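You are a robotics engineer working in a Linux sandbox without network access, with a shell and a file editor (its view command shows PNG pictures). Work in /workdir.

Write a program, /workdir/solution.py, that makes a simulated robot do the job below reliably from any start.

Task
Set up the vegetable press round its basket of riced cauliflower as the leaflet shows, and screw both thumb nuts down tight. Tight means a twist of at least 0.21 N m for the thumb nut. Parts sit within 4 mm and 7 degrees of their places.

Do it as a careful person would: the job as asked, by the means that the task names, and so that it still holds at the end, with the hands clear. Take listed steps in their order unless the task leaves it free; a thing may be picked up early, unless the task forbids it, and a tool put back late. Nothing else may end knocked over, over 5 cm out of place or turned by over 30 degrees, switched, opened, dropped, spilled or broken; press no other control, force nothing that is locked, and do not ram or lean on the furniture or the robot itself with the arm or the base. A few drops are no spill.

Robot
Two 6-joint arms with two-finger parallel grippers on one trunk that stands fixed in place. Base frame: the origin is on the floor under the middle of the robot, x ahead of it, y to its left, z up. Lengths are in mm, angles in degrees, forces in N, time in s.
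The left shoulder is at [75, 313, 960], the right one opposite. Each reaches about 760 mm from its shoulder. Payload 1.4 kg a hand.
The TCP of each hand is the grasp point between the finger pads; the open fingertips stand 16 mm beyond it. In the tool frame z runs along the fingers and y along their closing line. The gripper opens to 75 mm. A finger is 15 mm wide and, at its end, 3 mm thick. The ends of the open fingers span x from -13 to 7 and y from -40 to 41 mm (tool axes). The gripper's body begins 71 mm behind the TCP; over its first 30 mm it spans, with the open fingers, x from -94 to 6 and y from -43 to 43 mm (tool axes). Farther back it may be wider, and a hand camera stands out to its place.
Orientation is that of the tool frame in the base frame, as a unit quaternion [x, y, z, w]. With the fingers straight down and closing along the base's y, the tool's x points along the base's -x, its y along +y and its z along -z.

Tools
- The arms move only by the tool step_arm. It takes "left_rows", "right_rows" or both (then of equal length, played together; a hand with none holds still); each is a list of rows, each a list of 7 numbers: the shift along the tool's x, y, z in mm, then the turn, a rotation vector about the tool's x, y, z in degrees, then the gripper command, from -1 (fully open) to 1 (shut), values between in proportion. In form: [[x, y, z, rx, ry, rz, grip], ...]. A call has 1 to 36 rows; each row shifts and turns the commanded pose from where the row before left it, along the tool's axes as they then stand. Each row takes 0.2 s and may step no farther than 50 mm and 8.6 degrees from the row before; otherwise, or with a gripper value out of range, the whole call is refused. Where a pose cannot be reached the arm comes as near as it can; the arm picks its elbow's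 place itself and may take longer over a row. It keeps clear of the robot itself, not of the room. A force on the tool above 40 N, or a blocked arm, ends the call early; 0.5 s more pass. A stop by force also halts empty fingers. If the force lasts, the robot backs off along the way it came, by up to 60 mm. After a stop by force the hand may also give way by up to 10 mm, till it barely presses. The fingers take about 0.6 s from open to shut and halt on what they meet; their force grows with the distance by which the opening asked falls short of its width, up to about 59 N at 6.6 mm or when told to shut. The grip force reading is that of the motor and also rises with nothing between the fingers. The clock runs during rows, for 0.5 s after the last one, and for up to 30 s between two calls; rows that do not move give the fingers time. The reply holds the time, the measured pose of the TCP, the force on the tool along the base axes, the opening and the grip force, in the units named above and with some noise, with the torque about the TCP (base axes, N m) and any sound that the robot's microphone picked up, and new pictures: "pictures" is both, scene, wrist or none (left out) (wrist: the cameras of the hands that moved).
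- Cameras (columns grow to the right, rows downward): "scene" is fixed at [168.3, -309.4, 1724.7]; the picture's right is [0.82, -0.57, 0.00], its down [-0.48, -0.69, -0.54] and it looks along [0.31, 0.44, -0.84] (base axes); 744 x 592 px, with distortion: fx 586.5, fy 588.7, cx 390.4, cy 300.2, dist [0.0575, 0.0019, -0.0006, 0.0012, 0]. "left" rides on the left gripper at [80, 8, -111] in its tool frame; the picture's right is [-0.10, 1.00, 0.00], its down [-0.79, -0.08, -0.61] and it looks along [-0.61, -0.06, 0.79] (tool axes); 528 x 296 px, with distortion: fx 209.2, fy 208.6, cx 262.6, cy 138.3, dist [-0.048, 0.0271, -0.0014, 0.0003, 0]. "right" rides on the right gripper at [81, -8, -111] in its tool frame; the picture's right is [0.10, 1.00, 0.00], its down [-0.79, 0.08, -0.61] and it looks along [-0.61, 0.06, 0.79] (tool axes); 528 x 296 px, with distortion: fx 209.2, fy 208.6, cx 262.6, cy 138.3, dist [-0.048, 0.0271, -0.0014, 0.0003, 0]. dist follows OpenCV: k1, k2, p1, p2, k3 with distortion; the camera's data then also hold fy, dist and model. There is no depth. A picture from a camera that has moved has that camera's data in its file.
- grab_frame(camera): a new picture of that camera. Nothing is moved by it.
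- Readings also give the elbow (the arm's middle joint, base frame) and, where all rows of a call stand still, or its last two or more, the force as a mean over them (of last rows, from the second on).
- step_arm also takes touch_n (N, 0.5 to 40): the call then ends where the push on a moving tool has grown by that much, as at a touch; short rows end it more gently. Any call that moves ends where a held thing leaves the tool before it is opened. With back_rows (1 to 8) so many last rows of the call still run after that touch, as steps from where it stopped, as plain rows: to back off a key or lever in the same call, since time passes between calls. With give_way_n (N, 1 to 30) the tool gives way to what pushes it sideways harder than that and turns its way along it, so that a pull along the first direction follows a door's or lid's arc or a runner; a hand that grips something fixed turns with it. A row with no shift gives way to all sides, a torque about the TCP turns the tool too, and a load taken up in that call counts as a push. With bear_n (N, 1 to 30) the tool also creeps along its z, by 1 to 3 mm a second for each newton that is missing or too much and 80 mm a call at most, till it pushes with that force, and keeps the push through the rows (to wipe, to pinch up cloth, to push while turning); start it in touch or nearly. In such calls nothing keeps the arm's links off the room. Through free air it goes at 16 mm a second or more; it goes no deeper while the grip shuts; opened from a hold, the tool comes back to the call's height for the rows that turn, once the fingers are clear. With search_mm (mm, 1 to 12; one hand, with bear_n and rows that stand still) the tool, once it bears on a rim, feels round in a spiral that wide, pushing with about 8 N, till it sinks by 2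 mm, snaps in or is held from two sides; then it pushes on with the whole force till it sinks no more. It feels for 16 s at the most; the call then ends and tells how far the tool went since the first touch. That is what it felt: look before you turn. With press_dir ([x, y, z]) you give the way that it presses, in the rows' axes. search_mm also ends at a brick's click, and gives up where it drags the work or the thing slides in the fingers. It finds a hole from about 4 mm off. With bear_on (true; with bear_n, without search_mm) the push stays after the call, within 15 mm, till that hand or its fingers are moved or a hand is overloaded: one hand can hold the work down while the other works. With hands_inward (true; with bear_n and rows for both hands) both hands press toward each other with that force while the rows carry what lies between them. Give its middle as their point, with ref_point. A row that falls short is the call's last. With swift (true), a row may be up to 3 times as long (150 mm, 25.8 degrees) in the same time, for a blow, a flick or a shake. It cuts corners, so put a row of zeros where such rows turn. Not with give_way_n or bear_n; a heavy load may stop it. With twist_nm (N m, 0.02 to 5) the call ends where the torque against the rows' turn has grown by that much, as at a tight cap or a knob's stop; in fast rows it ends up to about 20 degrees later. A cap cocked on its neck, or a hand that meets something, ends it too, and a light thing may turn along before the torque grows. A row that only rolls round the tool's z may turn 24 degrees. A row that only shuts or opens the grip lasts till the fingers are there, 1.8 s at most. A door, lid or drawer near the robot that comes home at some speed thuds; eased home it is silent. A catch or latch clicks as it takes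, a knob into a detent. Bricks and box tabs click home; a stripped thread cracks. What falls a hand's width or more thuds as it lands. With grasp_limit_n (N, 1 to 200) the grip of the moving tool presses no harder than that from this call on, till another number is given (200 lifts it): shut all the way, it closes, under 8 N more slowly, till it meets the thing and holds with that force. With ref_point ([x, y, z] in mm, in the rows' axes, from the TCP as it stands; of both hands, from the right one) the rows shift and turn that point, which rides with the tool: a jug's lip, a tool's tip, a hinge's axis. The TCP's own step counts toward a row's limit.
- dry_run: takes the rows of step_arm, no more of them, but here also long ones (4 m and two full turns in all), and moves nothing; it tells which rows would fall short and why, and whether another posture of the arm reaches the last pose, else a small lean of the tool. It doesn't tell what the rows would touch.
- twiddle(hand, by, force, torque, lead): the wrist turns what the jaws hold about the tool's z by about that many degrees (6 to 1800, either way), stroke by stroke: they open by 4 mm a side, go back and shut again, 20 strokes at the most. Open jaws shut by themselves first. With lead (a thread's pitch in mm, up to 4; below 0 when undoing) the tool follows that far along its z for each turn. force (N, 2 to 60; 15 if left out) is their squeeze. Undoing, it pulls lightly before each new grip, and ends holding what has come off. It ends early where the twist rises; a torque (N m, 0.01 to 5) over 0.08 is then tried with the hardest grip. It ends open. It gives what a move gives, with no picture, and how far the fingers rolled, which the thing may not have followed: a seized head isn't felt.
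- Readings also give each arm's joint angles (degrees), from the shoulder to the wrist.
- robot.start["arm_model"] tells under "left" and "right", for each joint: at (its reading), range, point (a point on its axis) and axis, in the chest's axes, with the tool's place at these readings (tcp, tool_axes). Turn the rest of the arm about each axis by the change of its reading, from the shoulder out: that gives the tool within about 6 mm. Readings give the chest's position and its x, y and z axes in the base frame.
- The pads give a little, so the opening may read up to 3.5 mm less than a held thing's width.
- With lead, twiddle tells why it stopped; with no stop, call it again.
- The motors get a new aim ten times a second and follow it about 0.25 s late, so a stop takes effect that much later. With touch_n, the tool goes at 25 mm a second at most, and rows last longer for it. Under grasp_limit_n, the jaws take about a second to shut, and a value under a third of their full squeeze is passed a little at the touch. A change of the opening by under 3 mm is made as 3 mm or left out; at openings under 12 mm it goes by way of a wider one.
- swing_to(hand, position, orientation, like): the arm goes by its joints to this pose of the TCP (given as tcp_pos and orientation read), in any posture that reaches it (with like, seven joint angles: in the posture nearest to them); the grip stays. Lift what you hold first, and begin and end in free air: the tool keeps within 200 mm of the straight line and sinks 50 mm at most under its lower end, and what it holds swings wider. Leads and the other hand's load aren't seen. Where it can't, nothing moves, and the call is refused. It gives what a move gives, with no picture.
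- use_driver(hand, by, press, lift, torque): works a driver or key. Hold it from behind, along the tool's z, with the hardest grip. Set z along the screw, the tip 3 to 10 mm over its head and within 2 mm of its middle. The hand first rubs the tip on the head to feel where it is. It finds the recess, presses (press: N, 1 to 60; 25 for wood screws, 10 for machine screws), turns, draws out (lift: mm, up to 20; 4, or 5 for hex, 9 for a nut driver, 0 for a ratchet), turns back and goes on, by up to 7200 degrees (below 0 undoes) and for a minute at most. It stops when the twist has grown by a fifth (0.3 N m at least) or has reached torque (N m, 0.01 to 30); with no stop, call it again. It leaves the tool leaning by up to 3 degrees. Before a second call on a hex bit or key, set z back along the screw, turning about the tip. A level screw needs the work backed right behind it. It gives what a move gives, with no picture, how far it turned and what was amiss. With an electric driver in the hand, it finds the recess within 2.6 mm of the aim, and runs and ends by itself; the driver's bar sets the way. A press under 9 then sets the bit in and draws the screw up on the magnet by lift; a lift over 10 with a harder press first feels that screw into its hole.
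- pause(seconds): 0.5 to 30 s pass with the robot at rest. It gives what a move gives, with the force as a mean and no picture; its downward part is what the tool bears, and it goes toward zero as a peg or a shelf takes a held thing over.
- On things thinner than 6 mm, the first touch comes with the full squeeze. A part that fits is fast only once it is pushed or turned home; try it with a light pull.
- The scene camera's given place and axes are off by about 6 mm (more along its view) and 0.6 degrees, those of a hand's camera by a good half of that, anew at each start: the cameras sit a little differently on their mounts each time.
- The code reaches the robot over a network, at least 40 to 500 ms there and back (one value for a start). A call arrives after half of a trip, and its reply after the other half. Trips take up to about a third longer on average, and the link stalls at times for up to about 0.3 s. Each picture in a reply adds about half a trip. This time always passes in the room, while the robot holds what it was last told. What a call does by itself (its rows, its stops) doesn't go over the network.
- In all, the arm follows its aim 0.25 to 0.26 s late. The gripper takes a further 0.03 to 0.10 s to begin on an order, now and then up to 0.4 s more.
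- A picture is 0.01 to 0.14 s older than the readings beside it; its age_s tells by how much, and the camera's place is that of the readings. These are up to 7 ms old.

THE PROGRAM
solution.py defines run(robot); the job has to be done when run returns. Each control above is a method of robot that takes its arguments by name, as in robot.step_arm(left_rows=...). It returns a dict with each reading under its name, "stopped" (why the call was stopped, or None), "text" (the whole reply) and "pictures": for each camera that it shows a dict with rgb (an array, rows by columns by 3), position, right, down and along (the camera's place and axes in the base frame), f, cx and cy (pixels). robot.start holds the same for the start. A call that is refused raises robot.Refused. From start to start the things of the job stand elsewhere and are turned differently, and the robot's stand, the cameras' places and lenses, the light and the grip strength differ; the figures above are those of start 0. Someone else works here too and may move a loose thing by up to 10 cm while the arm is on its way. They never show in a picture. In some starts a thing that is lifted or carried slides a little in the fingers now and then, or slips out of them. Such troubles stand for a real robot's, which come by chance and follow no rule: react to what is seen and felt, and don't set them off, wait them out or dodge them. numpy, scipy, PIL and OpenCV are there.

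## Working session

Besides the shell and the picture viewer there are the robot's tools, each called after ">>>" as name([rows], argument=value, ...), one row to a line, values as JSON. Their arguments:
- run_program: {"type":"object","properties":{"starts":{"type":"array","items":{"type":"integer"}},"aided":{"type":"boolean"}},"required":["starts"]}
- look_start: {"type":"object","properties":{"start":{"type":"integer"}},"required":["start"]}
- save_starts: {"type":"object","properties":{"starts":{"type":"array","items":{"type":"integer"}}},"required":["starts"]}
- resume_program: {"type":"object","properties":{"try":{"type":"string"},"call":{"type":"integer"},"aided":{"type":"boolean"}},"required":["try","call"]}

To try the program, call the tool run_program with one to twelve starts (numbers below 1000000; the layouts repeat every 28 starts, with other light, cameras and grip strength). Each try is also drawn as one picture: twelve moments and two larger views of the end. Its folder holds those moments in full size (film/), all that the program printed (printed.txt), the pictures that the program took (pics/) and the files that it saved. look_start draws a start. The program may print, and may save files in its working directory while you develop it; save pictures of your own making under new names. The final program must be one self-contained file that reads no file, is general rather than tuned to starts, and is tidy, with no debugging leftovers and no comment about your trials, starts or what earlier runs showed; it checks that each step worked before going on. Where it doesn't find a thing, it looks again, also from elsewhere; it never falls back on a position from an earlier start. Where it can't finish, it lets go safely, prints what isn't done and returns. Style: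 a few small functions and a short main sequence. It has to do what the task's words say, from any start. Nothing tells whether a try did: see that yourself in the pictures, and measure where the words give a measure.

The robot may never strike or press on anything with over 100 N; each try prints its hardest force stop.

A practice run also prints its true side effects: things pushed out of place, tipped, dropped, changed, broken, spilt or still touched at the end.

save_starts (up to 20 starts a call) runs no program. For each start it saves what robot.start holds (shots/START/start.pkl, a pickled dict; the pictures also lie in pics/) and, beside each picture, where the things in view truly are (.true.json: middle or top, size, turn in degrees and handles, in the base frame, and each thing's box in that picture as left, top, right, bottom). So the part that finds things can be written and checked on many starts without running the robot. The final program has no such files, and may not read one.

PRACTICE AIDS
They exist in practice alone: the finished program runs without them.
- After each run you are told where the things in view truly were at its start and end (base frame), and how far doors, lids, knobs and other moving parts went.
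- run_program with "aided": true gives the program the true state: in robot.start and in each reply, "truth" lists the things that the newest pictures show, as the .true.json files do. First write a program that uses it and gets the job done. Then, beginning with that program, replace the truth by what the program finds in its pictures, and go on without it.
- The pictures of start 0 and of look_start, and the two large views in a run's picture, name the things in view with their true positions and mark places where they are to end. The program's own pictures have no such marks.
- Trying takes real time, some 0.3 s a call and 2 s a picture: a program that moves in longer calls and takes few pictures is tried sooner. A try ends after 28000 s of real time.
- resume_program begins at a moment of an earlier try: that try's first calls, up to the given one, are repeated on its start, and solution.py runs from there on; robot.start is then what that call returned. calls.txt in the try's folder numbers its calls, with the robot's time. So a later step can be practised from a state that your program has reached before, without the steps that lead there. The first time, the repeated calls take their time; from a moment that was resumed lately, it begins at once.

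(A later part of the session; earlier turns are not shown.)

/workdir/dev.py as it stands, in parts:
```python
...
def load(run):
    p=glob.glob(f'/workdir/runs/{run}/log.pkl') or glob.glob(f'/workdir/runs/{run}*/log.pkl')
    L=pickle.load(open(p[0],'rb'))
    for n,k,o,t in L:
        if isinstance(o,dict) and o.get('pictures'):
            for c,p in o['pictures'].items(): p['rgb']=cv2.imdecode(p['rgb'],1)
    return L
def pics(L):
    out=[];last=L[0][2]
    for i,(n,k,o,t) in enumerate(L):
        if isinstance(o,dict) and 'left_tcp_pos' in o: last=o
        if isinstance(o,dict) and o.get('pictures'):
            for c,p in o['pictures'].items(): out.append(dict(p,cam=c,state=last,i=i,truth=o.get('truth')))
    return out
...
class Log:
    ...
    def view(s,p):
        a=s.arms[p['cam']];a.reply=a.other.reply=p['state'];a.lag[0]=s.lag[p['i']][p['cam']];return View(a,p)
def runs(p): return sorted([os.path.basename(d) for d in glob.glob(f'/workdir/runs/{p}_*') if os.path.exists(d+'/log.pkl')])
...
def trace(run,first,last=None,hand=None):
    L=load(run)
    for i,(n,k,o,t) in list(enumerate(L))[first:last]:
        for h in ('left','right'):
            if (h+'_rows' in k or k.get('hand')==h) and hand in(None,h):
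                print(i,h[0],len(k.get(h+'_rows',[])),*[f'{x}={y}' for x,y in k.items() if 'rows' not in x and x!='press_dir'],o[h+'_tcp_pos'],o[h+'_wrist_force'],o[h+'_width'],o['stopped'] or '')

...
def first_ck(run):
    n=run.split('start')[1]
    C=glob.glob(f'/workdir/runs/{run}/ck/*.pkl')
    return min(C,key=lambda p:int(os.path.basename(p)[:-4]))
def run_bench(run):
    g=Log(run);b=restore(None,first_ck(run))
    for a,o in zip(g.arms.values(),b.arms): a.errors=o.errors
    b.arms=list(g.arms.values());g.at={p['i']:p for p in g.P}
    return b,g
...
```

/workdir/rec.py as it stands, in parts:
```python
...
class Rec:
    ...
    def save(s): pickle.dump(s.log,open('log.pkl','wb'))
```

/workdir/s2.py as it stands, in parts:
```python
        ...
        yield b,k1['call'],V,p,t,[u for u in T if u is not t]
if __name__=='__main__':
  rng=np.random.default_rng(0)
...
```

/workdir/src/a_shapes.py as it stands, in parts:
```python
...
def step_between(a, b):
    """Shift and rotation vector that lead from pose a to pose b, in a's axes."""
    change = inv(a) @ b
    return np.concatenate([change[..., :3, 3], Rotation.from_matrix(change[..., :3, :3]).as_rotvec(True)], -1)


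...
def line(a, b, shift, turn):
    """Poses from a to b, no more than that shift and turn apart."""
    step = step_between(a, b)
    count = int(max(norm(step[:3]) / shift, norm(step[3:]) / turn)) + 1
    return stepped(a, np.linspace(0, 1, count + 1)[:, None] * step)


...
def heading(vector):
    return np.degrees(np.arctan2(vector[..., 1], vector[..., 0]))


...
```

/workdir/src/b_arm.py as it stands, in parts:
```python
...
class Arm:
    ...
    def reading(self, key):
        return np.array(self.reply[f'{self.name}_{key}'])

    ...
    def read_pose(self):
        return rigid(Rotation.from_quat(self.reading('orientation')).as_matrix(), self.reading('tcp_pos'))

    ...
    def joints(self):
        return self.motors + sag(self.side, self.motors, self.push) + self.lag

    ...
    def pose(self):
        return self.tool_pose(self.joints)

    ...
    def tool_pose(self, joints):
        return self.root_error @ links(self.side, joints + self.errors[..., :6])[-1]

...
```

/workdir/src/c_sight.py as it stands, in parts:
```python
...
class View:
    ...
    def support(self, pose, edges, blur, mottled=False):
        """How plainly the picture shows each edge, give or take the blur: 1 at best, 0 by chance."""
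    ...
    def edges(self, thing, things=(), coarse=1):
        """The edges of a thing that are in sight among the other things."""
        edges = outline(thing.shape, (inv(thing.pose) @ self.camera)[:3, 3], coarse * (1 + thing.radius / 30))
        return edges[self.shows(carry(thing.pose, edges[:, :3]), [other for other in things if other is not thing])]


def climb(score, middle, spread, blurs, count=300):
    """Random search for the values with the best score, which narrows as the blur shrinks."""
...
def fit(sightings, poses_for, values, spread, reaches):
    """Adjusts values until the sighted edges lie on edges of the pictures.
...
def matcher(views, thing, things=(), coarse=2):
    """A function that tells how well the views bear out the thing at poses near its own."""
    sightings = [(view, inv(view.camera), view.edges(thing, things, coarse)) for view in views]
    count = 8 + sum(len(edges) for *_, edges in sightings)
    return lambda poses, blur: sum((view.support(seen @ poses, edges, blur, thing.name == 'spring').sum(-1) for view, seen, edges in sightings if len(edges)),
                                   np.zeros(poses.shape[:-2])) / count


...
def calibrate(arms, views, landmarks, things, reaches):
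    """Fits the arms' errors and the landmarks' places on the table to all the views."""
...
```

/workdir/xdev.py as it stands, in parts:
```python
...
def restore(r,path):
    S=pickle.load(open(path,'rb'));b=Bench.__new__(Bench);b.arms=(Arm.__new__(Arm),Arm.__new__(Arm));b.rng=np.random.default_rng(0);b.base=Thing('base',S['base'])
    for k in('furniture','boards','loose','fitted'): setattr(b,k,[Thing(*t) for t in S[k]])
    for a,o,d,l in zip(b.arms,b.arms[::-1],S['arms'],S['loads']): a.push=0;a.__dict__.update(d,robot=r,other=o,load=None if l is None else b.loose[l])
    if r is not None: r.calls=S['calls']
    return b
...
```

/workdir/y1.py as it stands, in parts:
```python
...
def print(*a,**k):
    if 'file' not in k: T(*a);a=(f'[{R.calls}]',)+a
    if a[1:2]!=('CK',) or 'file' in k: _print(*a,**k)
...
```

View /workdir/v/a.png

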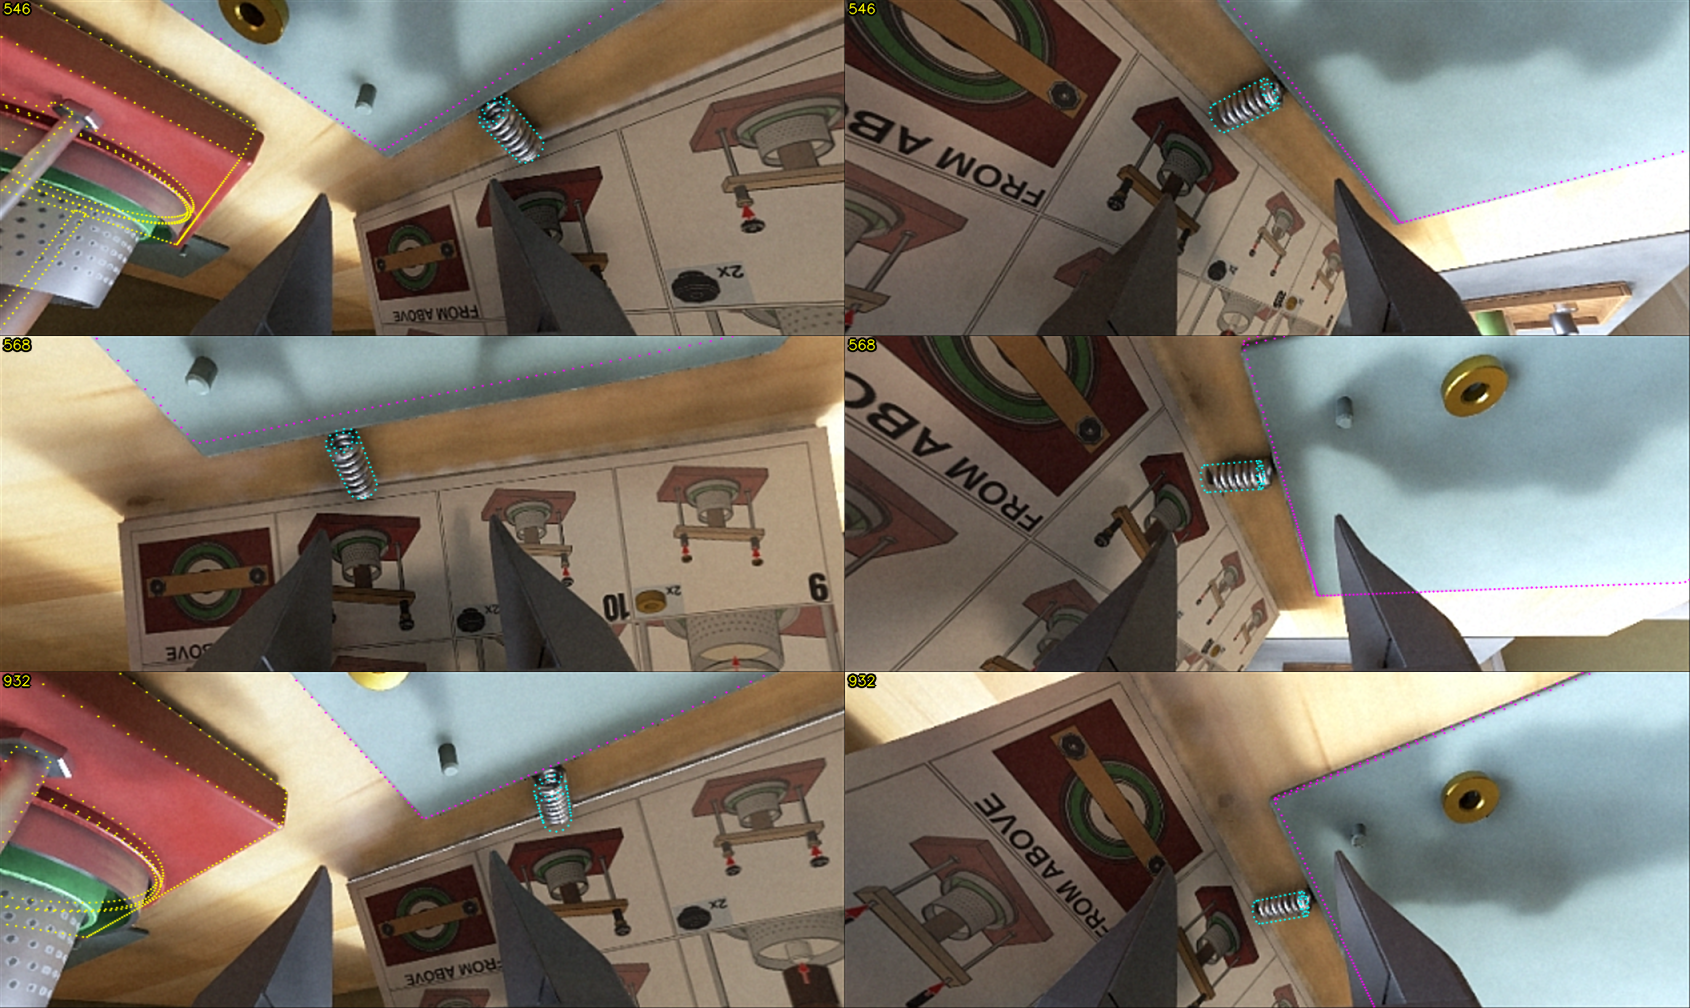

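```bash
cd /workdir && cat > c6.py <<'EOF'
from dev import *
import dev;dev.MW=1
def all_views(run):
    b,g=run_bench(run);V=[g.view(p) for p in g.P]
    for v,p in zip(V,g.P): v.call=p['i'];v.lab=v.lab[:1]
    return b,V
def quality(b,V):
    return np.array([np.average([matcher([v],t,[],3)(t.pose,1) for t in b.slabs],weights=[len(v.edges(t,[],3))+.01 for t in b.slabs]) for v in V])
if __name__=='__main__':
  for run in sys.argv[1:]:
    b,V=all_views(run);V=V[:170]
    def rep():
        q=quality(b,V);s=np.array([v.joints[1] for v in V]);r=np.array([v.arm.side for v in V])
        for a in b.arms: print(run,a.name[0],' '.join(f'{np.mean(q[m]):.2f}({m.sum()})' if (m:=(s>=lo)&(s<hi)&(r==a.side)).any() else '-' for lo,hi in((-90,0),(0,20),(20,35),(35,50),(50,99))),a.errors[:12].round(1))
        print('  ',[np.r_[t.pose[:2,3],heading(t.pose[:,0])].round(1) for t in b.slabs])
    rep()
    for r in((8,6,5,4),(4,3,3,2),(2,2,1.5)): calibrate(b.arms,V,b.slabs,b.slabs,r)
    rep()
EOF
python3 c6.py 028_start25 028_start24 027_start2 > o0.txt & python3 c6.py 028_start15 027_start4 > o1.txt; wait; cat o0.txt o1.txt
```

```text
028_start25 l 0.47(7) 0.38(21) 0.39(20) 0.40(14) 0.31(32) [-0.2 -0.3 -0.   4.6  0.2  2.   4.2  1.7 -2.3 -0.  -0.9  0. ]
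028_start25 r 0.54(11) 0.46(21) 0.35(19) 0.40(18) 0.40(7) [ 0.  -0.3  0.   1.6 -0.7  2.5 -4.2 -1.7 -1.   0.1 -0.9  0. ]
   [array([420.7,  55. , -93.7]), array([431.8, 365.7,  -5.8]), array([ 371.6, -221.5,   -5.9])]
028_start25 l 0.47(7) 0.43(21) 0.41(20) 0.44(14) 0.32(32) [-0.2 -0.1 -0.   4.6  0.3  2.1  4.   1.7 -3.9 -0.1 -1.1  0. ]
028_start25 r 0.54(11) 0.51(21) 0.38(19) 0.43(18) 0.40(7) [ 0.  -0.6 -0.1  1.7 -0.8  2.4 -4.  -1.7 -2.1  0.  -0.7  0. ]
   [array([420.3,  55.8, -93.8]), array([431.3, 366.4,  -5.8]), array([ 371. , -220.2,   -5.9])]
028_start24 l 0.45(12) 0.39(32) 0.40(23) 0.44(22) 0.53(7) [ 0.1 -0.2 -0.3 -1.3 -0.5  4.6 -4.5  0.8 -0.4  0.  -0.9 -0. ]
028_start24 r 0.52(6) 0.41(9) 0.46(29) 0.46(19) 0.42(11) [-0.2  0.3  0.   1.1 -0.3 -1.7  4.5 -0.8 -0.9  0.2 -1.5 -0. ]
   [array([435.6, 160.7, -91.2]), array([416.1, 456. ,  -1.1]), array([ 404.3, -133.6,   -1.3])]
028_start24 l 0.45(12) 0.40(32) 0.40(23) 0.45(22) 0.54(7) [-0.  -0.3  0.2 -1.7 -0.4  4.7 -5.   1.1  0.9  0.1 -1.   0. ]
028_start24 r 0.52(6) 0.42(9) 0.49(29) 0.47(19) 0.47(11) [-0.3 -0.3  0.5  0.8 -0.5 -2.   5.  -1.1 -1.6 -0.  -1.3 -0. ]
   [array([434.9, 161.8, -91.2]), array([415.5, 457.4,  -1.2]), array([ 404.5, -132.6,   -1.2])]
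027_start2 l 0.49(9) 0.35(21) 0.36(17) 0.42(24) 0.47(13) [-0.2 -0.5  0.1 -2.4 -0.4 -0.9  0.1 -1.3  0.5 -0.1 -0.9  0. ]
027_start2 r 0.55(5) 0.37(17) 0.40(20) 0.44(18) 0.56(12) [-0.2  0.  -0.2 -1.7 -0.  -0.4 -0.1  1.3  0.2  0.  -1.2 -0. ]
   [array([460.1,  32.8, -87.7]), array([433.9, 324.2,   1.5]), array([ 449.4, -264.9,    1.5])]
027_start2 l 0.49(9) 0.36(21) 0.38(17) 0.44(24) 0.49(13) [-0.2 -0.5  0.2 -2.6 -0.3 -1.  -0.5 -1.2  0.9 -0.1 -0.9  0. ]
027_start2 r 0.55(5) 0.38(17) 0.41(20) 0.44(18) 0.56(12) [-0.2 -0.2 -0.2 -1.6 -0.1 -0.5  0.5  1.2 -0.3  0.  -1.  -0. ]
   [array([459.9,  32.9, -87.7]), array([433.3, 324.5,   1.6]), array([ 449.3, -264.8,    1.5])]
028_start15 l 0.41(30) 0.48(30) 0.49(24) 0.46(6) 0.53(4) [ 0.1  0.2 -0.1  3.5  0.8 -6.1  4.5 -5.5 -2.9  0.2 -1.4 -0. ]
028_start15 r 0.52(7) 0.40(9) 0.39(20) 0.50(13) 0.49(7) [ 0.4 -0.3  0.3  1.1  2.1 -1.5 -4.5  5.5 -0.9  0.1 -1.2  0. ]
   [array([306.2, 175.6,  -1.5]), array([365.3, 480.6,   1.4]), array([ 379.5, -122.3,    1. ])]
028_start15 l 0.42(30) 0.49(30) 0.50(24) 0.49(6) 0.52(4) [ 0.1  0.   0.1  3.4  0.7 -6.1  4.6 -5.3 -3.3  0.3 -1.3 -0. ]
028_start15 r 0.51(7) 0.41(9) 0.42(20) 0.53(13) 0.56(7) [ 0.3 -0.2  0.4  0.8  2.1 -1.7 -4.6  5.3 -0.7  0.1 -1.2  0. ]
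   [array([306.4, 175.9,  -1.4]), array([364.9, 480.9,   1.4]), array([ 380.1, -121.7,    1.2])]
027_start4 l 0.43(12) 0.36(23) 0.40(26) 0.41(17) 0.44(10) [-0.7 -0.9  0.2  1.5 -3.4 -2.9  5.   1.7 -1.2  0.2 -0.4  0. ]
027_start4 r 0.55(5) 0.40(8) 0.38(15) 0.36(19) 0.38(34) [-0.4 -0.2  0.6 -0.9 -0.9  1.4 -5.1 -1.7  1.4 -0.1 -1.3 -0. ]
   [array([439.9,  76.2,  21. ]), array([463.6, 369.3,   3.5]), array([ 501. , -219. ,    3.5])]
027_start4 l 0.45(12) 0.39(23) 0.42(26) 0.43(17) 0.43(10) [-0.7 -1.   0.1  1.5 -3.4 -3.   4.8  1.7 -3.1  0.1 -0.5  0. ]
027_start4 r 0.54(5) 0.40(8) 0.39(15) 0.36(19) 0.39(34) [-0.5 -0.4  0.7 -1.  -0.9  1.5 -4.8 -1.7  0.6 -0.1 -1.2 -0. ]
   [array([440.2,  75.7,  21. ]), array([463.9, 369. ,   3.5]), array([ 500.5, -219.2,    3.4])]
```

```bash
cd /workdir && cat > c7.py <<'EOF'
from c6 import *
def joint_err(b,v):
    q=v.joints.copy();S=[(v,v.edges(t,b.slabs)) for t in b.slabs];P=np.array([t.pose for t in b.slabs]);sp=np.array([.5,.7,.5,.3,.2,.2])
    cam=lambda d:inv(v.arm.tool_pose(q+d)@v.arm.mount)
    sc=lambda D,blur:sum(v.support(cam(D)@p,e[::3],blur).sum(-1) for p,(_,e) in zip(P,S) if len(e))/sum(len(e[::3]) for _,e in S)
    d=climb(lambda D,bl:sc(D,bl)-.003*((D/sp)**2).sum(1),np.zeros(6),sp,(6,4,3,2,1));d=fit(S,lambda d:cam(d)@P,d,sp,(2,1.5,1.5))
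    e=(inv(cam(d))-inv(cam(0*d)))@[0,-30,170,1]
    return d,sc(0*d[None],1)[0],sc(d[None],1)[0],e[:3]
if __name__=='__main__':
    run=sys.argv[1];b,V=all_views(run);L=pickle.load(open(f'runs/{run}/log.pkl','rb'))
    for v in V:
        if v.joints[1]>48 and v.arm.name==sys.argv[2] and v.call<int(sys.argv[3]):
            d,a,c,e=joint_err(b,v);h=v.arm.name;o=L[v.call][2];p=[x for x in L[:v.call] if h+'_rows' in x[1]][-1]
            print(v.call,v.joints.round().astype(int),d.round(1),f'{a:.2f}>{c:.2f}',e.round(),v.picture['age_s'],np.round(o[h+'_wrist_force']),np.subtract(o[h+'_tcp_pos'],p[2][h+'_tcp_pos']).round(1))
EOF
python3 c7.py 028_start25 left 1100 | sed 's/  */ /g'
```

```text
26 [ 33 51 44 78 93 -67] [ 0.1 -0.1 0.2 0.1 -0. 0.2] 0.60>0.61 [-2. 0. -1.] 0.027 [-3. 2. -0.] [ 0.8 -0.5 1.8]
36 [ 15 60 38 76 106 68] [-0.2 0.5 0.7 0.4 -0. 0.3] 0.40>0.49 [-5. 3. -7.] 0.028 [-2. 1. -0.] [ 0.1 -0.1 0. ]
38 [-18 48 63 64 77 -77] [ 0.2 0.1 0. -0.1 0. 0.2] 0.58>0.60 [ 0. -1. -1.] 0.029 [-2. -1. -0.] [-0.3 0.2 -0.1]
75 [ -5 50 69 66 118 87] [ 0.2 0.2 -0.2 -0.1 -0. 0. ] 0.19>0.33 [ 2. -1. -1.] 0.043 [-2. 0. 0.] [ 0.6 1.1 -0.4]
99 [ -3 58 60 47 58 -54] [ 0. -0.4 1. -0.2 0.3 0.1] 0.36>0.55 [-3. 0. -2.] 0.013 [-2. -1. -1.] [-0.1 0.3 -0.1]
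101 [ 9 67 41 67 124 75] [-0.6 0.6 0.7 0.3 0.1 -0. ] 0.17>0.53 [-7. 7. -7.] 0.014 [-4. 2. -0.] [0.2 0.2 0.3]
105 [ 0 56 62 43 67 -39] [ 0.1 -0.1 0.5 -0. 0.1 0.2] 0.47>0.59 [-2. -1. -1.] 0.016 [-2. -0. 0.] [-0.1 0. -0.2]
107 [ 9 52 68 35 112 54] [ 0.1 0.3 -0.2 -0.1 -0.1 0.1] 0.50>0.54 [ 1. -1. -1.] 0.02 [-3. -0. -0.] [0.3 0.1 0.8]
121 [ -5 61 48 67 114 82] [-0.6 0.4 0.5 0.2 0.1 -0.1] 0.17>0.42 [-6. 5. -6.] 0.034 [-3. 1. -1.] [ 0.5 -0.1 0.3]
135 [ 28 53 67 48 73 -66] [ 0.1 1.8 -0.4 -0.4 0.1 0. ] 0.23>0.28 [ -2. 0. -13.] 0.029 [-1. 1. -2.] [ 0.1 -0.1 0.2]
142 [ 29 54 66 48 71 -65] [-0.1 0.2 0.2 -0.1 0.1 0. ] 0.25>0.31 [-1. 2. -3.] 0.033 [-2. 1. -1.] [ 0. 0. -0.1]
184 [ 25 57 47 74 70 -76] [-0. -0.1 0.7 0.1 -0.2 -0.1] 0.26>0.46 [-4. 1. -2.] 0.017 [-2. 1. -1.] [0. 0. 0.]
238 [ 26 55 52 73 71 -70] [-0.1 -0.2 0.3 0.1 0.1 -0.2] 0.41>0.49 [-0. 1. 0.] 0.037 [-2. 1. -1.] [0.1 0.1 0.3]
282 [ 35 58 38 82 103 6] [ 0.3 -0.2 0.7 0. -0.3 0.1] 0.30>0.48 [-4. -1. -1.] 0.019 [-2. 1. -0.] [ 1.2 -0.9 1.4]
284 [ 33 55 43 82 77 -75] [-0.3 -0.1 0.4 -0. 0.1 0. ] 0.33>0.41 [ 0. 3. -1.] 0.029 [-1. 2. -1.] [-0.2 -0.2 -0.2]
546 [ 0 61 53 53 66 -44] [ 0. 0.2 0.6 0.1 -0.1 0.1] 0.24>0.42 [-5. -1. -4.] 0.028 [-4. -0. 0.] [0.3 0.1 0.4]
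548 [ 4 57 57 46 107 53] [-0.4 0.3 0.3 0. 0. 0.1] 0.28>0.83 [-2. 4. -4.] 0.032 [-4. 2. -0.] [ 0.4 -0.3 -0.1]
558 [ 2 65 43 59 73 -63] [ 0.1 0.1 1.3 0.4 0.1 -0.4] 0.18>0.36 [-9. -1. -7.] 0.034 [ 1. -0. 0.] [0. 0.1 0. ]
560 [ 7 49 75 30 117 45] [-0. 0.2 -0.2 -0.1 -0. 0.1] 0.75>0.83 [ 1. -0. -1.] 0.028 [-2. 1. 0.] [-0.1 0.1 -0.1]
568 [ -1 63 49 44 86 -14] [ 0. 0.3 0.6 0.3 -0.1 0.2] 0.16>0.90 [-6. -1. -6.] 0.027 [-2. 0. 0.] [-0.1 0. -0.4]
570 [ 7 55 60 51 110 79] [-0.2 0.1 0.2 0. -0. 0.1] 0.42>0.76 [-2. 2. -2.] 0.041 [-3. 1. -0.] [-0.4 0.2 0.1]
582 [10 56 54 74 97 80] [ 0.2 -0.3 0.6 0.1 -0.1 0.3] 0.30>0.43 [-3. -1. 0.] 0.028 [-3. 0. 1.] [-0.8 -0.1 0.1]
584 [ -4 60 45 62 66 -87] [-0.3 -0.3 1.3 0.3 0.2 -0. ] 0.31>0.54 [-7. 3. -5.] 0.023 [-3. -1. 0.] [ 0.5 -0.3 1.2]
588 [-23 58 48 73 97 -76] [-0.1 -0. 0.6 0.1 0.3 0. ] 0.70>0.85 [-4. 0. -2.] 0.032 [-2. -1. -0.] [ 0.2 0.1 -0.1]
619 [ 6 52 69 56 75 -26] [ 0. -0.1 0.1 -0.2 0.2 0.2] 0.32>0.35 [1. 0. 0.] 0.024 [-3. 1. -1.] [0.9 0.1 0.6]
621 [ 5 58 57 62 92 63] [ 0. 0.1 0.4 0.1 -0.1 0.3] 0.44>0.73 [-3. -0. -2.] 0.035 [-3. 0. -0.] [0.1 0.2 0.1]
629 [ -2 50 65 59 72 -87] [ 0.1 -0. 0.1 -0. -0.1 0.1] 0.63>0.65 [-0. -1. -0.] 0.034 [-3. -1. -0.] [ 0.1 0.1 -0.1]
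631 [ 1 60 50 55 120 80] [-0.7 0.2 0.7 0.1 -0. 0.1] 0.47>0.79 [-6. 7. -6.] 0.022 [-2. 1. 0.] [0.1 0. 0.5]
651 [ -4 57 59 44 115 41] [-0.2 0.4 0.1 -0.1 0. 0.1] 0.16>0.87 [-2. 2. -4.] 0.015 [-2. -0. 1.] [-0.1 -0.2 -0.3]
653 [-12 55 63 40 64 -74] [-0.2 -0.2 0.3 -0. 0.2 0. ] 0.58>0.67 [-2. 2. -0.] 0.026 [-3. -1. -1.] [-0.1 0.3 0.2]
657 [ 13 50 75 22 68 -16] [-0.1 -0.4 0.4 0.1 0. 0. ] 0.48>0.52 [-1. 1. 1.] 0.02 [-4. 0. 1.] [ 0.5 -0.2 0.8]
659 [ 12 61 47 55 65 -56] [ 0.2 0.1 0.9 0.4 -0.1 -0.1] 0.11>0.26 [-8. -1. -6.] 0.034 [-3. 1. -0.] [-0.1 0. 0.3]
663 [-15 53 69 25 74 -6] [ 0.2 0.1 -0. -0. -0.1 0.1] 0.79>0.92 [ 0. -2. -1.] 0.038 [-3. -1. 0.] [0. 0.5 0.1]
665 [-18 56 64 35 65 -71] [-0. 0. 0.1 0.1 -0.1 0. ] 0.62>0.76 [-1. -0. -1.] 0.042 [-2. -1. -0.] [ 0. -0.1 0.1]
695 [ 9 56 55 74 92 -72] [-0. 0.3 0.2 -0.1 -0. -0.1] 0.57>0.78 [-1. 0. -3.] 0.014 [-2. -0. 0.] [ 0.1 -0.1 0.1]
697 [ 14 56 50 58 105 72] [-0.1 0.2 0.4 0.1 0.1 0.2] 0.50>0.71 [-3. 1. -4.] 0.019 [-3. 1. 0.] [-0.3 -0.7 0. ]
701 [-15 57 55 71 113 86] [-0.1 0.2 0.3 0. -0.1 0.1] 0.36>0.87 [-2. -1. -3.] 0.027 [-2. -0. 1.] [0. 0. 0.1]
719 [ 2 56 60 48 74 -65] [ 0.2 0.1 0.3 0. 0. -0. ] 0.33>0.47 [-2. -1. -3.] 0.015 [-3. 0. 1.] [-0.1 0. 0. ]
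721 [ 7 48 76 37 118 64] [-0. 0. -0. -0.1 0. 0. ] 0.82>0.85 [1. 0. 0.] 0.033 [-1. 0. -0.] [-0.1 0.1 0. ]
725 [-9 65 46 40 76 -6] [-0.5 0.6 0.4 0.1 0.1 -0.2] 0.17>0.90 [-5. 5. -8.] 0.021 [-2. -1. 0.] [0.1 0.9 0.2]
727 [-12 58 55 44 69 -72] [-0.3 -0. 0.6 0.1 0.1 0. ] 0.40>0.70 [-4. 3. -3.] 0.035 [3. 1. 1.] [-0.3 1. -0.5]
739 [ 7 53 58 76 95 77] [ 0.3 0.1 0.1 0.1 -0. 0.3] 0.35>0.49 [-1. -2. -1.] 0.022 [-2. 0. -1.] [0. 0.3 0.1]
741 [ -1 53 60 62 71 -83] [ 0.1 -0.1 0.5 -0.1 -0. -0. ] 0.48>0.62 [-2. -1. -1.] 0.03 [-1. 1. -0.] [ 0.2 -0.1 0.2]
743 [ -1 54 60 51 115 76] [-0.5 0.2 0.3 -0.1 -0. 0.1] 0.49>0.87 [-2. 4. -3.] 0.014 [-2. 1. -0.] [0. 0.3 0.2]
772 [ 6 62 49 71 73 -66] [ 0.1 -0.1 1. 0. 0.3 0.1] 0.27>0.47 [-5. 1. -3.] 0.03 [-4. 1. -0.] [ 0.8 -0.1 0.9]
794 [ 15 54 59 58 83 -14] [-0. 0.2 0. 0. -0.1 -0. ] 0.34>0.39 [-1. 0. -1.] 0.021 [1. 0. 1.] [-0.9 0. -1.5]
796 [ -1 52 74 72 41 -113] [ 0.2 0.4 -0.1 -0.1 -0.3 -0.1] 0.42>0.45 [ 0. -2. -2.] 0.026 [-0. 0. 0.] [-0.4 0. -0.4]
801 [-1 56 77 66 59 20] [ 0.3 0.2 -0.3 -0. -0.1 -0.1] 0.26>0.36 [ 1. -2. -1.] 0.044 [-0. 1. 1.] [0. 0. 0.1]
824 [ 9 66 40 68 121 77] [-0.5 0.7 0.8 0.2 0.1 0. ] 0.50>0.70 [-7. 6. -9.] 0.029 [-3. 1. 0.] [ 0. -0.1 0.2]
832 [ -3 64 37 64 70 -85] [ 0.2 0.4 1.4 0.5 0.1 -0.1] 0.26>0.51 [-10. -2. -11.] 0.042 [-3. 0. -0.] [0.1 0.1 0.5]
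854 [ -7 67 41 48 75 -31] [ 0.1 0.5 0.8 0.4 -0.1 0.2] 0.15>0.84 [ -8. -2. -10.] 0.042 [-4. -1. 0.] [0. 0.7 0.2]
856 [ 3 71 38 63 134 76] [-0.8 0.4 1.1 0.5 0.1 -0.1] 0.31>0.61 [-10. 8. -8.] 0.043 [-3. 0. -0.] [0. 0. 0.2]
860 [-8 64 45 42 80 4] [-0.6 0.5 0.5 0.2 0.1 -0.1] 0.16>0.93 [-6. 6. -8.] 0.034 [-3. -2. 1.] [ 0. 0.2 -0.3]
862 [-13 68 34 52 73 -64] [-0.3 0.4 1.3 0.6 -0.1 0.1] 0.09>0.63 [-10. 1. -12.] 0.024 [1. 1. 0.] [ 0.1 0.7 -0.8]
866 [ -9 57 63 30 70 -16] [-0.1 0.3 0.1 0. -0. 0.1] 0.07>0.93 [-2. 0. -3.] 0.045 [2. 0. 0.] [ 0.2 -1. 0. ]
868 [ -2 59 57 41 118 51] [-0.4 0.3 0.3 -0. 0. 0. ] 0.29>0.83 [-3. 4. -4.] 0.026 [-3. 0. -0.] [ 0.4 -0.2 0. ]
874 [ 7 53 58 78 93 80] [ 0.4 -0. -0.1 0.2 -0.2 0.2] 0.28>0.43 [-1. -3. 1.] 0.035 [ 1. -0. 0.] [0.1 0.1 0.1]
876 [ -4 61 46 73 70 -91] [-0.5 0.2 0.8 0.1 -0.1 0. ] 0.30>0.59 [-6. 3. -5.] 0.033 [-4. -1. -1.] [ 0.1 -0.1 0.1]
878 [ -1 57 56 59 114 87] [-0.6 0.3 0.5 -0. -0. 0.1] 0.49>0.85 [-4. 5. -4.] 0.024 [-3. 0. -0.] [0. 0.1 0. ]
904 [ 5 53 67 54 90 6] [-0. -0.1 0.2 -0.1 -0.1 -0.1] 0.64>0.67 [-0. -0. 0.] 0.026 [-2. 1. 1.] [0. 0. 0.]
906 [ 1 59 52 68 65 -73] [-0.1 -0.5 1.3 -0.3 0.1 0.1] 0.36>0.49 [-4. 1. -2.] 0.02 [-3. -0. -1.] [ 0.1 0.3 -0.2]
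926 [ 4 49 77 24 105 38] [-0.1 0.3 -0.1 -0.1 -0.1 0.1] 0.64>0.89 [ 0. 1. -2.] 0.02 [ 2. -0. -0.] [-2. -0.1 -2.5]
928 [ -4 51 72 32 60 -67] [ 0.1 0.1 -0.1 -0.1 0.1 0.1] 0.47>0.49 [ 1. -1. -0.] 0.031 [-3. -1. -1.] [0. 0.2 0.2]
934 [ 3 58 59 49 85 64] [-0.3 0.4 0.2 0. -0. 0.1] 0.44>0.75 [-2. 3. -4.] 0.023 [-3. 1. 0.] [0. 0. 0.4]
940 [12 53 57 70 97 80] [ 0.1 -0.3 0.4 -0. -0.2 0.3] 0.34>0.48 [-2. -1. 0.] 0.029 [-2. 1. -0.] [ 0.2 -0.1 0.1]
944 [ 0 62 46 72 116 80] [-0.4 0.4 0.7 0.1 0. 0.1] 0.36>0.75 [-5. 3. -6.] 0.037 [-1. 0. 1.] [-0.1 0.1 -0.1]
986 [ -6 61 46 80 68 -95] [-0.1 0.2 0.9 -0. -0.2 -0.3] 0.26>0.52 [-5. -0. -5.] 0.017 [-2. -1. -1.] [-0.1 0. 0.1]
988 [ 7 52 62 57 95 68] [ 0.1 -0.1 0.2 0.1 -0.1 0.2] 0.65>0.77 [-1. -1. -0.] 0.015 [-2. 0. 0.] [-0.4 1.8 -0.4]
992 [-14 49 69 53 111 58] [ 0.1 0.1 0. -0.1 -0.1 0.2] 0.64>0.87 [ 1. -1. -1.] 0.03 [-3. -0. 0.] [ 0. -0.1 0.1]
1012 [ -1 48 74 63 58 -95] [-0.2 0.1 -0.1 -0.2 0. 0.2] 0.40>0.50 [ 1. 1. -1.] 0.039 [-1. -0. -0.] [ 0.1 -0.7 0.4]
1016 [-24 62 56 22 84 -23] [ 0.1 0.3 0.2 0.1 -0. 0. ] 0.45>0.86 [-2. -2. -5.] 0.036 [-2. -2. 0.] [ 0.2 -0.1 0.4]
1018 [-19 62 47 51 104 75] [-0.9 0.7 0.5 0.1 0. 0.1] 0.40>0.93 [-7. 6. -9.] 0.014 [-1. -0. 0.] [0.2 0.2 0. ]
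1022 [ 0 54 65 61 94 39] [ 0. 0.1 0.1 -0.2 0.1 0. ] 0.76>0.77 [ 0. 0. -1.] 0.032 [-1. 1. 0.] [-0.4 0.2 0.1]
1048 [ 7 69 34 73 63 -82] [-0.1 -0. 1.3 0.5 0. -0.3] 0.16>0.42 [-8. 2. -5.] 0.027 [-2. -0. -1.] [-0.5 -0.7 -0.5]
1056 [ 13 54 60 62 107 83] [ 0.1 0. 0.1 -0.1 0. 0.3] 0.56>0.68 [-0. -1. -1.] 0.037 [-2. 1. -0.] [ 1.4 -0.7 1.5]
1078 [ 4 53 67 41 81 -49] [ 0.1 0.1 0. -0. 0.1 0. ] 0.50>0.50 [-0. -1. -1.] 0.014 [-3. 0. -0.] [-0.4 0.2 -0.1]
1080 [ 11 64 46 64 123 84] [-0.3 0.4 0.6 0.2 0.1 0. ] 0.35>0.73 [-5. 4. -6.] 0.028 [ 0. -0. 0.] [-0.5 -1. -0.9]
1090 [ -7 51 78 8 89 -21] [-0.1 -0.1 -0. 0. -0. 0. ] 0.68>0.88 [0. 1. 1.] 0.023 [-3. -1. 2.] [-0.3 0.3 -0.2]
1092 [ -4 68 38 57 118 60] [-1.1 0.7 0.7 0.2 0.1 0. ] 0.14>0.75 [ -9. 10. -10.] 0.03 [-2. -0. 0.] [-0.1 0.1 0.2]
1098 [ 7 61 45 80 93 76] [-0.2 0.2 0.7 0.2 -0.2 0.4] 0.30>0.49 [-4. 2. -3.] 0.036 [-4. 1. 0.] [ 0. -0.2 0.1]
```

```bash
cd /workdir && cat > c8.py <<'EOF'
from c7 import *
for run in sys.argv[1:]:
    b,V=all_views(run);R=[]
    for v in V[:260]:
        try: d,a,c,e=joint_err(b,v)
        except Exception: continue
        if c>.4: R.append([v.arm.side,v.call,*v.joints,*d,*e,a,c])
    R=np.array(R);np.save(f'v/je_{run}.npy',R)
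    for s in(1,-1):
        print(run,s,*[f"{np.median(R[m,14:17],0).round(1)}({m.sum()})" if (m:=(R[:,0]==s)&(R[:,4]>=lo)&(R[:,4]<hi)).any() else '-' for lo,hi in((0,45),(45,55),(55,65),(65,80),(80,100),(100,125),(125,180))],flush=True)
EOF
python3 c8.py 028_start25 028_start24 028_start18 > o0.txt & python3 c8.py 028_start15 027_start4 027_start2 > o1.txt; wait; cat o0.txt o1.txt | sed 's/  */ /g'
```

```text
028_start25 1 [-6.8 2.5 -7.4](11) [-4.3 1.2 -3.4](17) [-1.6 0.4 -1.4](24) [ 0.3 -0.5 -0.6](17) [ 0.7 -0.4 -0.8](19) [ 0.5 -0.1 -0.8](34) [-0. -0.5 -1.3](12)
028_start25 -1 [ 0.5 -0.1 -0.2](4) [ 0.3 -0.2 -0.1](5) [0.6 0.5 0.2](10) [ 0.5 -1.1 0.4](10) [ 0.3 -0.6 -0.1](16) [ 0.7 -0.3 -0.3](22) [ 0.3 -0.8 -0.3](28)
028_start15 1 [ 0.4 -0.2 0.1](2) - [-0.7 0. -0.3](4) [-0.5 0.6 -0.2](5) [-0.6 -0.1 -0.4](19) [-0.5 0. -0.3](46) [-1.1 0.5 -0.2](11)
028_start15 -1 [-0.3 -0.2 0.3](6) [ 0.8 -0.7 1. ](3) [ 0.6 -1. 0.8](6) [ 0.3 -0.8 0.8](11) [ 0.1 -0.8 0.6](9) [-0.3 -0.6 0.2](13) [-0.4 -0.6 -0.4](3)
027_start4 1 [ 0.9 -2.5 1.8](2) [ 0.5 -0.3 0.1](9) [ 0. -0.3 3. ](10) [-0.1 -0.1 -0.7](11) [0.3 0.4 0.4](17) [ 0.3 0.2 -0.3](23) [ 0.2 -0. -0.6](6)
027_start4 -1 [ 0.1 -0.4 0.6](19) [-0. -0.8 0.2](11) [ 0.5 -0.3 0.1](12) [ 0.4 -1.1 -0.1](2) [ 0.5 -0.9 -0. ](10) [-0. -0.5 0. ](14) -
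027_start2 1 [-0.5 -0.1 -0.2](5) [-0.6 -0.3 -0.1](6) [-0.5 -0.1 -0.3](8) [-0.1 0.3 -0.1](18) [ 0.3 0.2 -0.3](10) [-0.2 0.3 -0.2](16) [-0.4 0.2 -0.3](5)
027_start2 -1 [-0.2 0.4 0.1](3) [0.1 0.1 0.6](10) [-0. -0.4 0.3](6) [0.4 0.1 0.1](7) [ 0.2 -0.2 0.1](16) [ 0.3 -0.4 -0.2](14) [ 0.1 -0.3 -0.2](3)
```

```bash
cd /workdir && cat > c9.py <<'EOF'
from dev import *
run='028_start25';R=np.load(f'v/je_{run}.npy');R=R[R[:,0]==1];L=pickle.load(open(f'runs/{run}/log.pkl','rb'));b=restore(None,first_ck(run));a=b.arms[0]
for r in R[np.argsort(R[:,4])][:90:3]:
    a.reply=L[int(r[1])][2];q=np.delete(a.reading('joint angles'),2);true=a.tool_pose(r[2:8]+r[8:14]);mod=a.tool_pose(r[2:8])
    print(int(r[1]),q.round().astype(int),abs(a.motors-q).max().round(2),a.read_pose[:3,3].round().astype(int),'model-read',(mod-a.read_pose)[:3,3].round(),'true-read',(true-a.read_pose)[:3,3].round(),step_between(mod,true)[3:].round(1))
EOF
python3 c9.py | sed 's/  */ /g'
```

```text
862 [-13 67 35 52 72 -64] 0.52 [655 421 844] model-read [-17. -2. -9.] true-read [-26. -1. -21.] [ 1.8 1. -1.1]
36 [ 16 60 37 76 106 68] 0.32 [555 171 880] model-read [-14. 9. -2.] true-read [-18. 12. -9.] [-1.5 0.6 -0.1]
101 [ 9 66 40 68 124 75] 0.49 [588 275 817] model-read [-14. 6. -2.] true-read [-19. 13. -9.] [-1.6 0.3 0.4]
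26 [ 33 51 43 79 93 -67] 0.53 [494 74 933] model-read [-14. 14. -2.] true-read [-15. 14. -3.] [ 0.3 0.1 -0.1]
876 [ -4 60 46 73 70 -91] 0.05 [569 318 837] model-read [-18. 2. -1.] true-read [-22. 5. -6.] [ 0.9 -0.1 -0.9]
121 [ -5 60 48 67 115 82] 0.09 [572 372 830] model-read [-15. 2. -2.] true-read [-20. 7. -8.] [-1.3 0. -0. ]
772 [ 6 61 49 71 73 -66] 0.11 [536 235 816] model-read [-16. 7. 2.] true-read [-21. 7. -1.] [ 0.7 0.7 -0.3]
238 [ 26 54 52 74 71 -70] 0.17 [479 78 862] model-read [-14. 13. 0.] true-read [-15. 14. 1.] [0.1 0.1 0. ]
30 [32 44 53 82 83 24] 0.06 [396 47 941] model-read [-11. 12. 2.] true-read [-11. 11. 1.] [ 0. -0.3 0. ]
727 [-12 57 55 43 69 -72] 0.09 [633 402 843] model-read [-17. -2. -9.] true-read [-21. 1. -12.] [ 0.4 0.4 -0.6]
878 [ -1 56 56 59 114 87] 0.05 [587 340 833] model-read [-15. 3. -3.] true-read [-18. 8. -8.] [-0.9 -0. -0.3]
868 [ -2 58 57 41 118 51] 0.07 [622 368 828] model-read [-15. 3. -7.] true-read [-17. 7. -11.] [-0.6 0.3 -0.2]
651 [ -4 56 59 43 115 41] 0.11 [599 383 826] model-read [-15. -0. -6.] true-read [-16. 1. -9.] [-0.3 0.3 -0.1]
99 [ -3 57 59 47 58 -54] 0.07 [593 270 821] model-read [-17. 2. -4.] true-read [-20. 2. -6.] [ 0.1 0.4 -0.2]
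743 [ -2 52 60 51 115 76] 0.11 [599 346 848] model-read [-15. 1. -5.] true-read [-17. 6. -8.] [-0.6 0. -0.4]
105 [ 0 55 62 43 67 -39] 0.23 [595 262 822] model-read [-17. 2. -5.] true-read [-19. 1. -6.] [ 0.1 0.3 -0.2]
653 [-12 54 63 40 64 -74] 0.06 [620 386 834] model-read [-17. -2. -8.] true-read [-19. -0. -9.] [-0. 0.2 -0.3]
28 [32 36 64 73 78 45] 0.15 [385 19 963] model-read [-11. 12. -1.] true-read [-10. 13. -2.] [-0. -0.2 -0.3]
390 [ 44 35 68 65 96 -42] 0.14 [415 28 946] model-read [-11. 17. -3.] true-read [-10. 18. -3.] [-0.2 0.1 0.1]
663 [-15 52 69 25 74 -6] 0.1 [614 407 826] model-read [-15. -4. -9.] true-read [-15. -6. -9.] [ 0.1 0.1 -0. ]
796 [ -1 51 73 72 40 -113] 0.21 [478 208 827] model-read [-13. 4. 3.] true-read [-13. 2. 1.] [ 0.2 -0.3 0.1]
560 [ 7 48 75 29 117 45] 0.08 [596 282 825] model-read [-15. 6. -7.] true-read [-14. 6. -8.] [ 0.1 -0. -0.1]
922 [ 7 35 78 74 90 -58] 0.17 [429 295 900] model-read [-15. 4. 5.] true-read [-14. 5. 4.] [-0.2 -0.2 -0.2]
814 [ 46 32 81 80 111 109] 0.1 [333 48 904] model-read [-6. 16. 2.] true-read [-6. 15. 2.] [ 0.3 -0.2 -0.1]
699 [-20 38 89 32 75 -49] 0.07 [508 453 831] model-read [-16. -6. -5.] true-read [-16. -8. -8.] [ 0.1 0. -0.1]
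633 [-30 32 90 41 90 -35] 0.06 [423 537 860] model-read [-14. -10. -4.] true-read [-13. -11. -7.] [ 0.1 0.2 -0.1]
34 [ -7 30 91 66 72 -96] 0.06 [429 336 871] model-read [-17. 1. 2.] true-read [-15. 0. 1.] [-0.2 0. 0.1]
912 [ 57 26 96 50 125 71] 0.26 [327 3 884] model-read [-5. 19. -3.] true-read [-5. 18. -4.] [-0.1 -0.3 0.1]
343 [ 42 18 99 42 108 78] 0.09 [382 17 924] model-read [-9. 17. -7.] true-read [-9. 15. -8.] [-0. -0.2 0. ]
192 [-47 31 100 48 68 -86] 0.14 [340 566 831] model-read [-11. -14. -2.] true-read [-11. -14. -3.] [-0.1 0.1 -0.2]
```

```bash
cd /workdir && cat > c10.py <<'EOF'
from c7 import *
for run in (runs('025')+runs('026')+['027_start1','027_start6','028_start24','028_start18'])[int(sys.argv[1])::2]:
    b,g=run_bench(run)
    for a in b.arms:
        s=''
        P=sorted([p for p in g.P if p['cam']==a.name],key=lambda p:-p['state'][a.name+'_joint angles'][1])[:3]
        for p in P:
            v=g.view(p)
            if v.joints[1]>55:
                try: d,x,c,e=joint_err(b,v)
                except Exception: continue
                s+=f' | {v.joints[1]:.0f},{v.joints[2]:.0f} {e.round().astype(int)} {c:.1f}'
        if s: print(f'{a.errors[3]:5.1f}',run[9:],a.name[0],a.errors[[4,5,6,8,10]].round(1),s,flush=True)
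EOF
python3 c10.py 0 > o0.txt & python3 c10.py 1 > o1.txt; wait; cat o0.txt o1.txt | sort -n | sed 's/  */ /g;s/\[ /[/g'
```

```text
 -3.9 6 r [-1.2 4.2 -5.3 -0.2 -1.7] | 66,39 [2 3 2] 1.0 | 63,42 [2 7 0] 0.9 | 61,37 [2 2 -1] 0.9
 -2.5 147 l [-1. -1.1 -5.2 0.7 -1.2] | 60,41 [0 -2 0] 0.7 | 58,46 [0 2 -1] 0.7
 -2.0 143 l [1.2 -2.4 -8.1 0.4 -1.1] | 58,47 [0 0 0] 0.7
 -1.5 161 r [-1.6 -0.5 -5.9 0.8 -0.9] | 58,44 [1 -1 0] 0.6 | 55,53 [0 1 0] 0.5
 -1.3 162 r [1.6 -1.4 -0.2 0.7 -0.9] | 55,50 [0 1 0] 0.6
 -1.3 24 l [-0.5 4.6 -4.5 -0.4 -0.9] | 65,40 [0 -2 0] 0.9 | 63,47 [0 -1 0] 0.6 | 59,54 [-1 1 2] 0.7
 -1.2 152 r [-1.6 1.3 -4.7 0.4 -1.2] | 58,48 [0 1 0] 0.8
 -0.5 144 r [-0.8 1.6 -4.9 0.5 -1.1] | 62,39 [0 0 0] 0.7
 -0.5 18 r [-0.8 -2.1 -6.5 0.3 -1.4] | 67,37 [0 0 0] 0.7 | 67,37 [0 -1 0] 0.6 | 65,39 [1 0 0] 0.6
 -0.4 151 r [-0.1 -3.2 1.5 -0.5 -1.3] | 58,47 [0 -1 1] 0.6
 0.4 154 l [2.4 1.4 -8.1 -1.1 -0.6] | 58,45 [0 -1 0] 0.7 | 56,49 [0 0 0] 0.7
 0.6 147 r [0.7 1.8 5.2 -0.7 -1.4] | 62,35 [1 0 -1] 0.7 | 56,47 [1 0 0] 0.7
 0.6 164 r [-0.7 -2. 4.7 0. -1.4] | 59,45 [0 0 -1] 0.6 | 57,44 [1 0 0] 0.8
 0.7 150 r [-0.3 0.7 6.3 -0.6 -1. ] | 62,39 [0 -3 0] 0.6
 0.7 155 r [2.2 -1.6 -4.6 1.1 -1.4] | 56,50 [2 0 -1] 0.7
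 1.1 143 r [-0.9 -1.9 8. 0.1 -1.5] | 56,45 [0 -1 -1] 0.8 | 55,39 [0 0 1] 0.7
 1.1 24 r [-0.3 -1.7 4.5 -0.9 -1.5] | 66,44 [0 -2 1] 0.8 | 66,45 [0 -3 1] 0.7 | 64,49 [0 -1 0] 0.6
 1.5 165 r [-0.7 2.2 -4.3 -0.6 -0.9] | 62,38 [0 0 -1] 0.6
 1.6 1 r [-2.1 -0.1 2.1 -0.8 -1.3] | 73,29 [-1 -2 -1] 0.7 | 64,37 [0 -2 -1] 0.8 | 63,38 [1 -2 -1] 0.9
 1.6 144 l [-3.5 -3.2 4.9 -1.7 -0.5] | 61,42 [1 1 0] 0.7 | 59,42 [0 -1 1] 0.7
 1.8 159 r [-1.8 -1.4 4.7 -0.1 -0.6] | 57,47 [0 0 -1] 0.6 | 56,50 [0 0 0] 0.5
 2.2 173 l [-1.2 -2.2 7.3 -1.9 -1.1] | 55,36 [0 0 -1] 0.7
 2.5 163 l [-0.7 -4.5 -0.5 -1.2 -0.6] | 62,37 [-1 -3 -2] 0.7 | 58,45 [0 1 0] 0.7
 2.6 154 r [-2.6 -0.4 8.1 -1.6 -1.3] | 61,36 [-1 0 -1] 0.6 | 59,43 [0 -4 0] 0.6 | 56,41 [0 -1 0] 0.7
 2.8 163 r [-0.5 -1.1 0.6 -0.8 -0.7] | 58,35 [0 -3 0] 0.6 | 58,42 [0 -2 -1] 0.6
 3.4 18 l [-0.5 0.2 6.5 -1.5 -1.3] | 65,44 [-6 1 1] 0.6 | 65,41 [-5 -4 -1] 0.6 | 62,38 [-6 1 -5] 0.5
 3.5 155 l [0.8 -6.2 4.6 -3.1 -1.2] | 56,48 [0 0 0] 0.6
 3.8 153 r [3.3 -0.6 5.2 -2.4 -0.3] | 64,34 [-4 -1 -2] 0.6
```

```bash
cd /workdir && cat > c11.py <<'EOF'
from c7 import *
run,h=sys.argv[1:3];b,g=run_bench(run);R=[]
for p in g.P:
    if p['cam']!=h or p['state'][h+'_joint angles'][3]>85: continue
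    v=g.view(p);q=v.joints;S=[v.edges(t,b.slabs)[::2] for t in b.slabs]
    if sum(map(len,S))<15: continue
    sc=lambda D,blur:sum(v.support(inv(v.arm.tool_pose(q+D)@v.arm.mount)@t.pose,e,blur).sum(-1) for t,e in zip(b.slabs,S) if len(e))/sum(map(len,S))
    x=np.arange(-4,4,.04);r=[]
    for d in list(np.eye(6)[:4])+[np.array([0,1,0,-1,0,0]),np.array([0,0,1,-1,0,0])]:
        s=sc(np.outer(x,d),1)-.005*x**2;r+=[x[s.argmax()],s.max()+.005*x[s.argmax()]**2]
    R.append([p['i'],*q,*r,joint_err(b,v)[2]])
R=np.array(R);np.save(f'v/el_{run}.npy',R);m=R[:,3]<52
print(run,len(R),R[m][:,8:20:2].mean(0),R[m,-1].mean(),np.round(g.start[h+'_joint angles']))
EOF
python3 c11.py 028_start25 left & (python3 c11.py 028_start18 left; python3 c11.py 027_start6 right); wait
python3 - <<'EOF'
import numpy as np,cv2
im=np.full((520,1560,3),255,np.uint8)
for k,run in enumerate(('028_start25','028_start18','027_start6')):
    R=np.load(f'/workdir/v/el_{run}.npy')
    for s in range(-40,61,20): cv2.line(im,(k*520+220+s*5,0),(k*520+220+s*5,520),(220,220,220));cv2.putText(im,str(s),(k*520+220+s*5,515),0,.4,(255,0,0))
    for e in range(30,90,10): cv2.putText(im,str(e),(k*520,(e-28)*8),0,.4,(255,0,0))
    for r in R: cv2.putText(im,f'{r[11]*10:.0f}',(int(k*520+220+r[1]*5),int((r[3]-28)*8)),0,.4,(0,0,0) if r[12]>.85*r[-1] else (0,0,255),1,cv2.LINE_AA)
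cv2.imwrite('/workdir/v/a.png',im)
EOF
```

```text
028_start18 35 [0.45 0.53 0.55 0.51 0.44 0.45] 0.6126732317795184 [-29.   6.   0. 101.  73.  91. -29.]
027_start6 26 [0.63 0.66 0.71 0.71 0.69 0.58] 0.8751302984186594 [23.  3.  0. 93. 85. 90. 23.]
028_start25 130 [0.39 0.44 0.56 0.45 0.42 0.42] 0.6071578666338073 [-20.   6.   0. 100.  73.  91. -20.]
```

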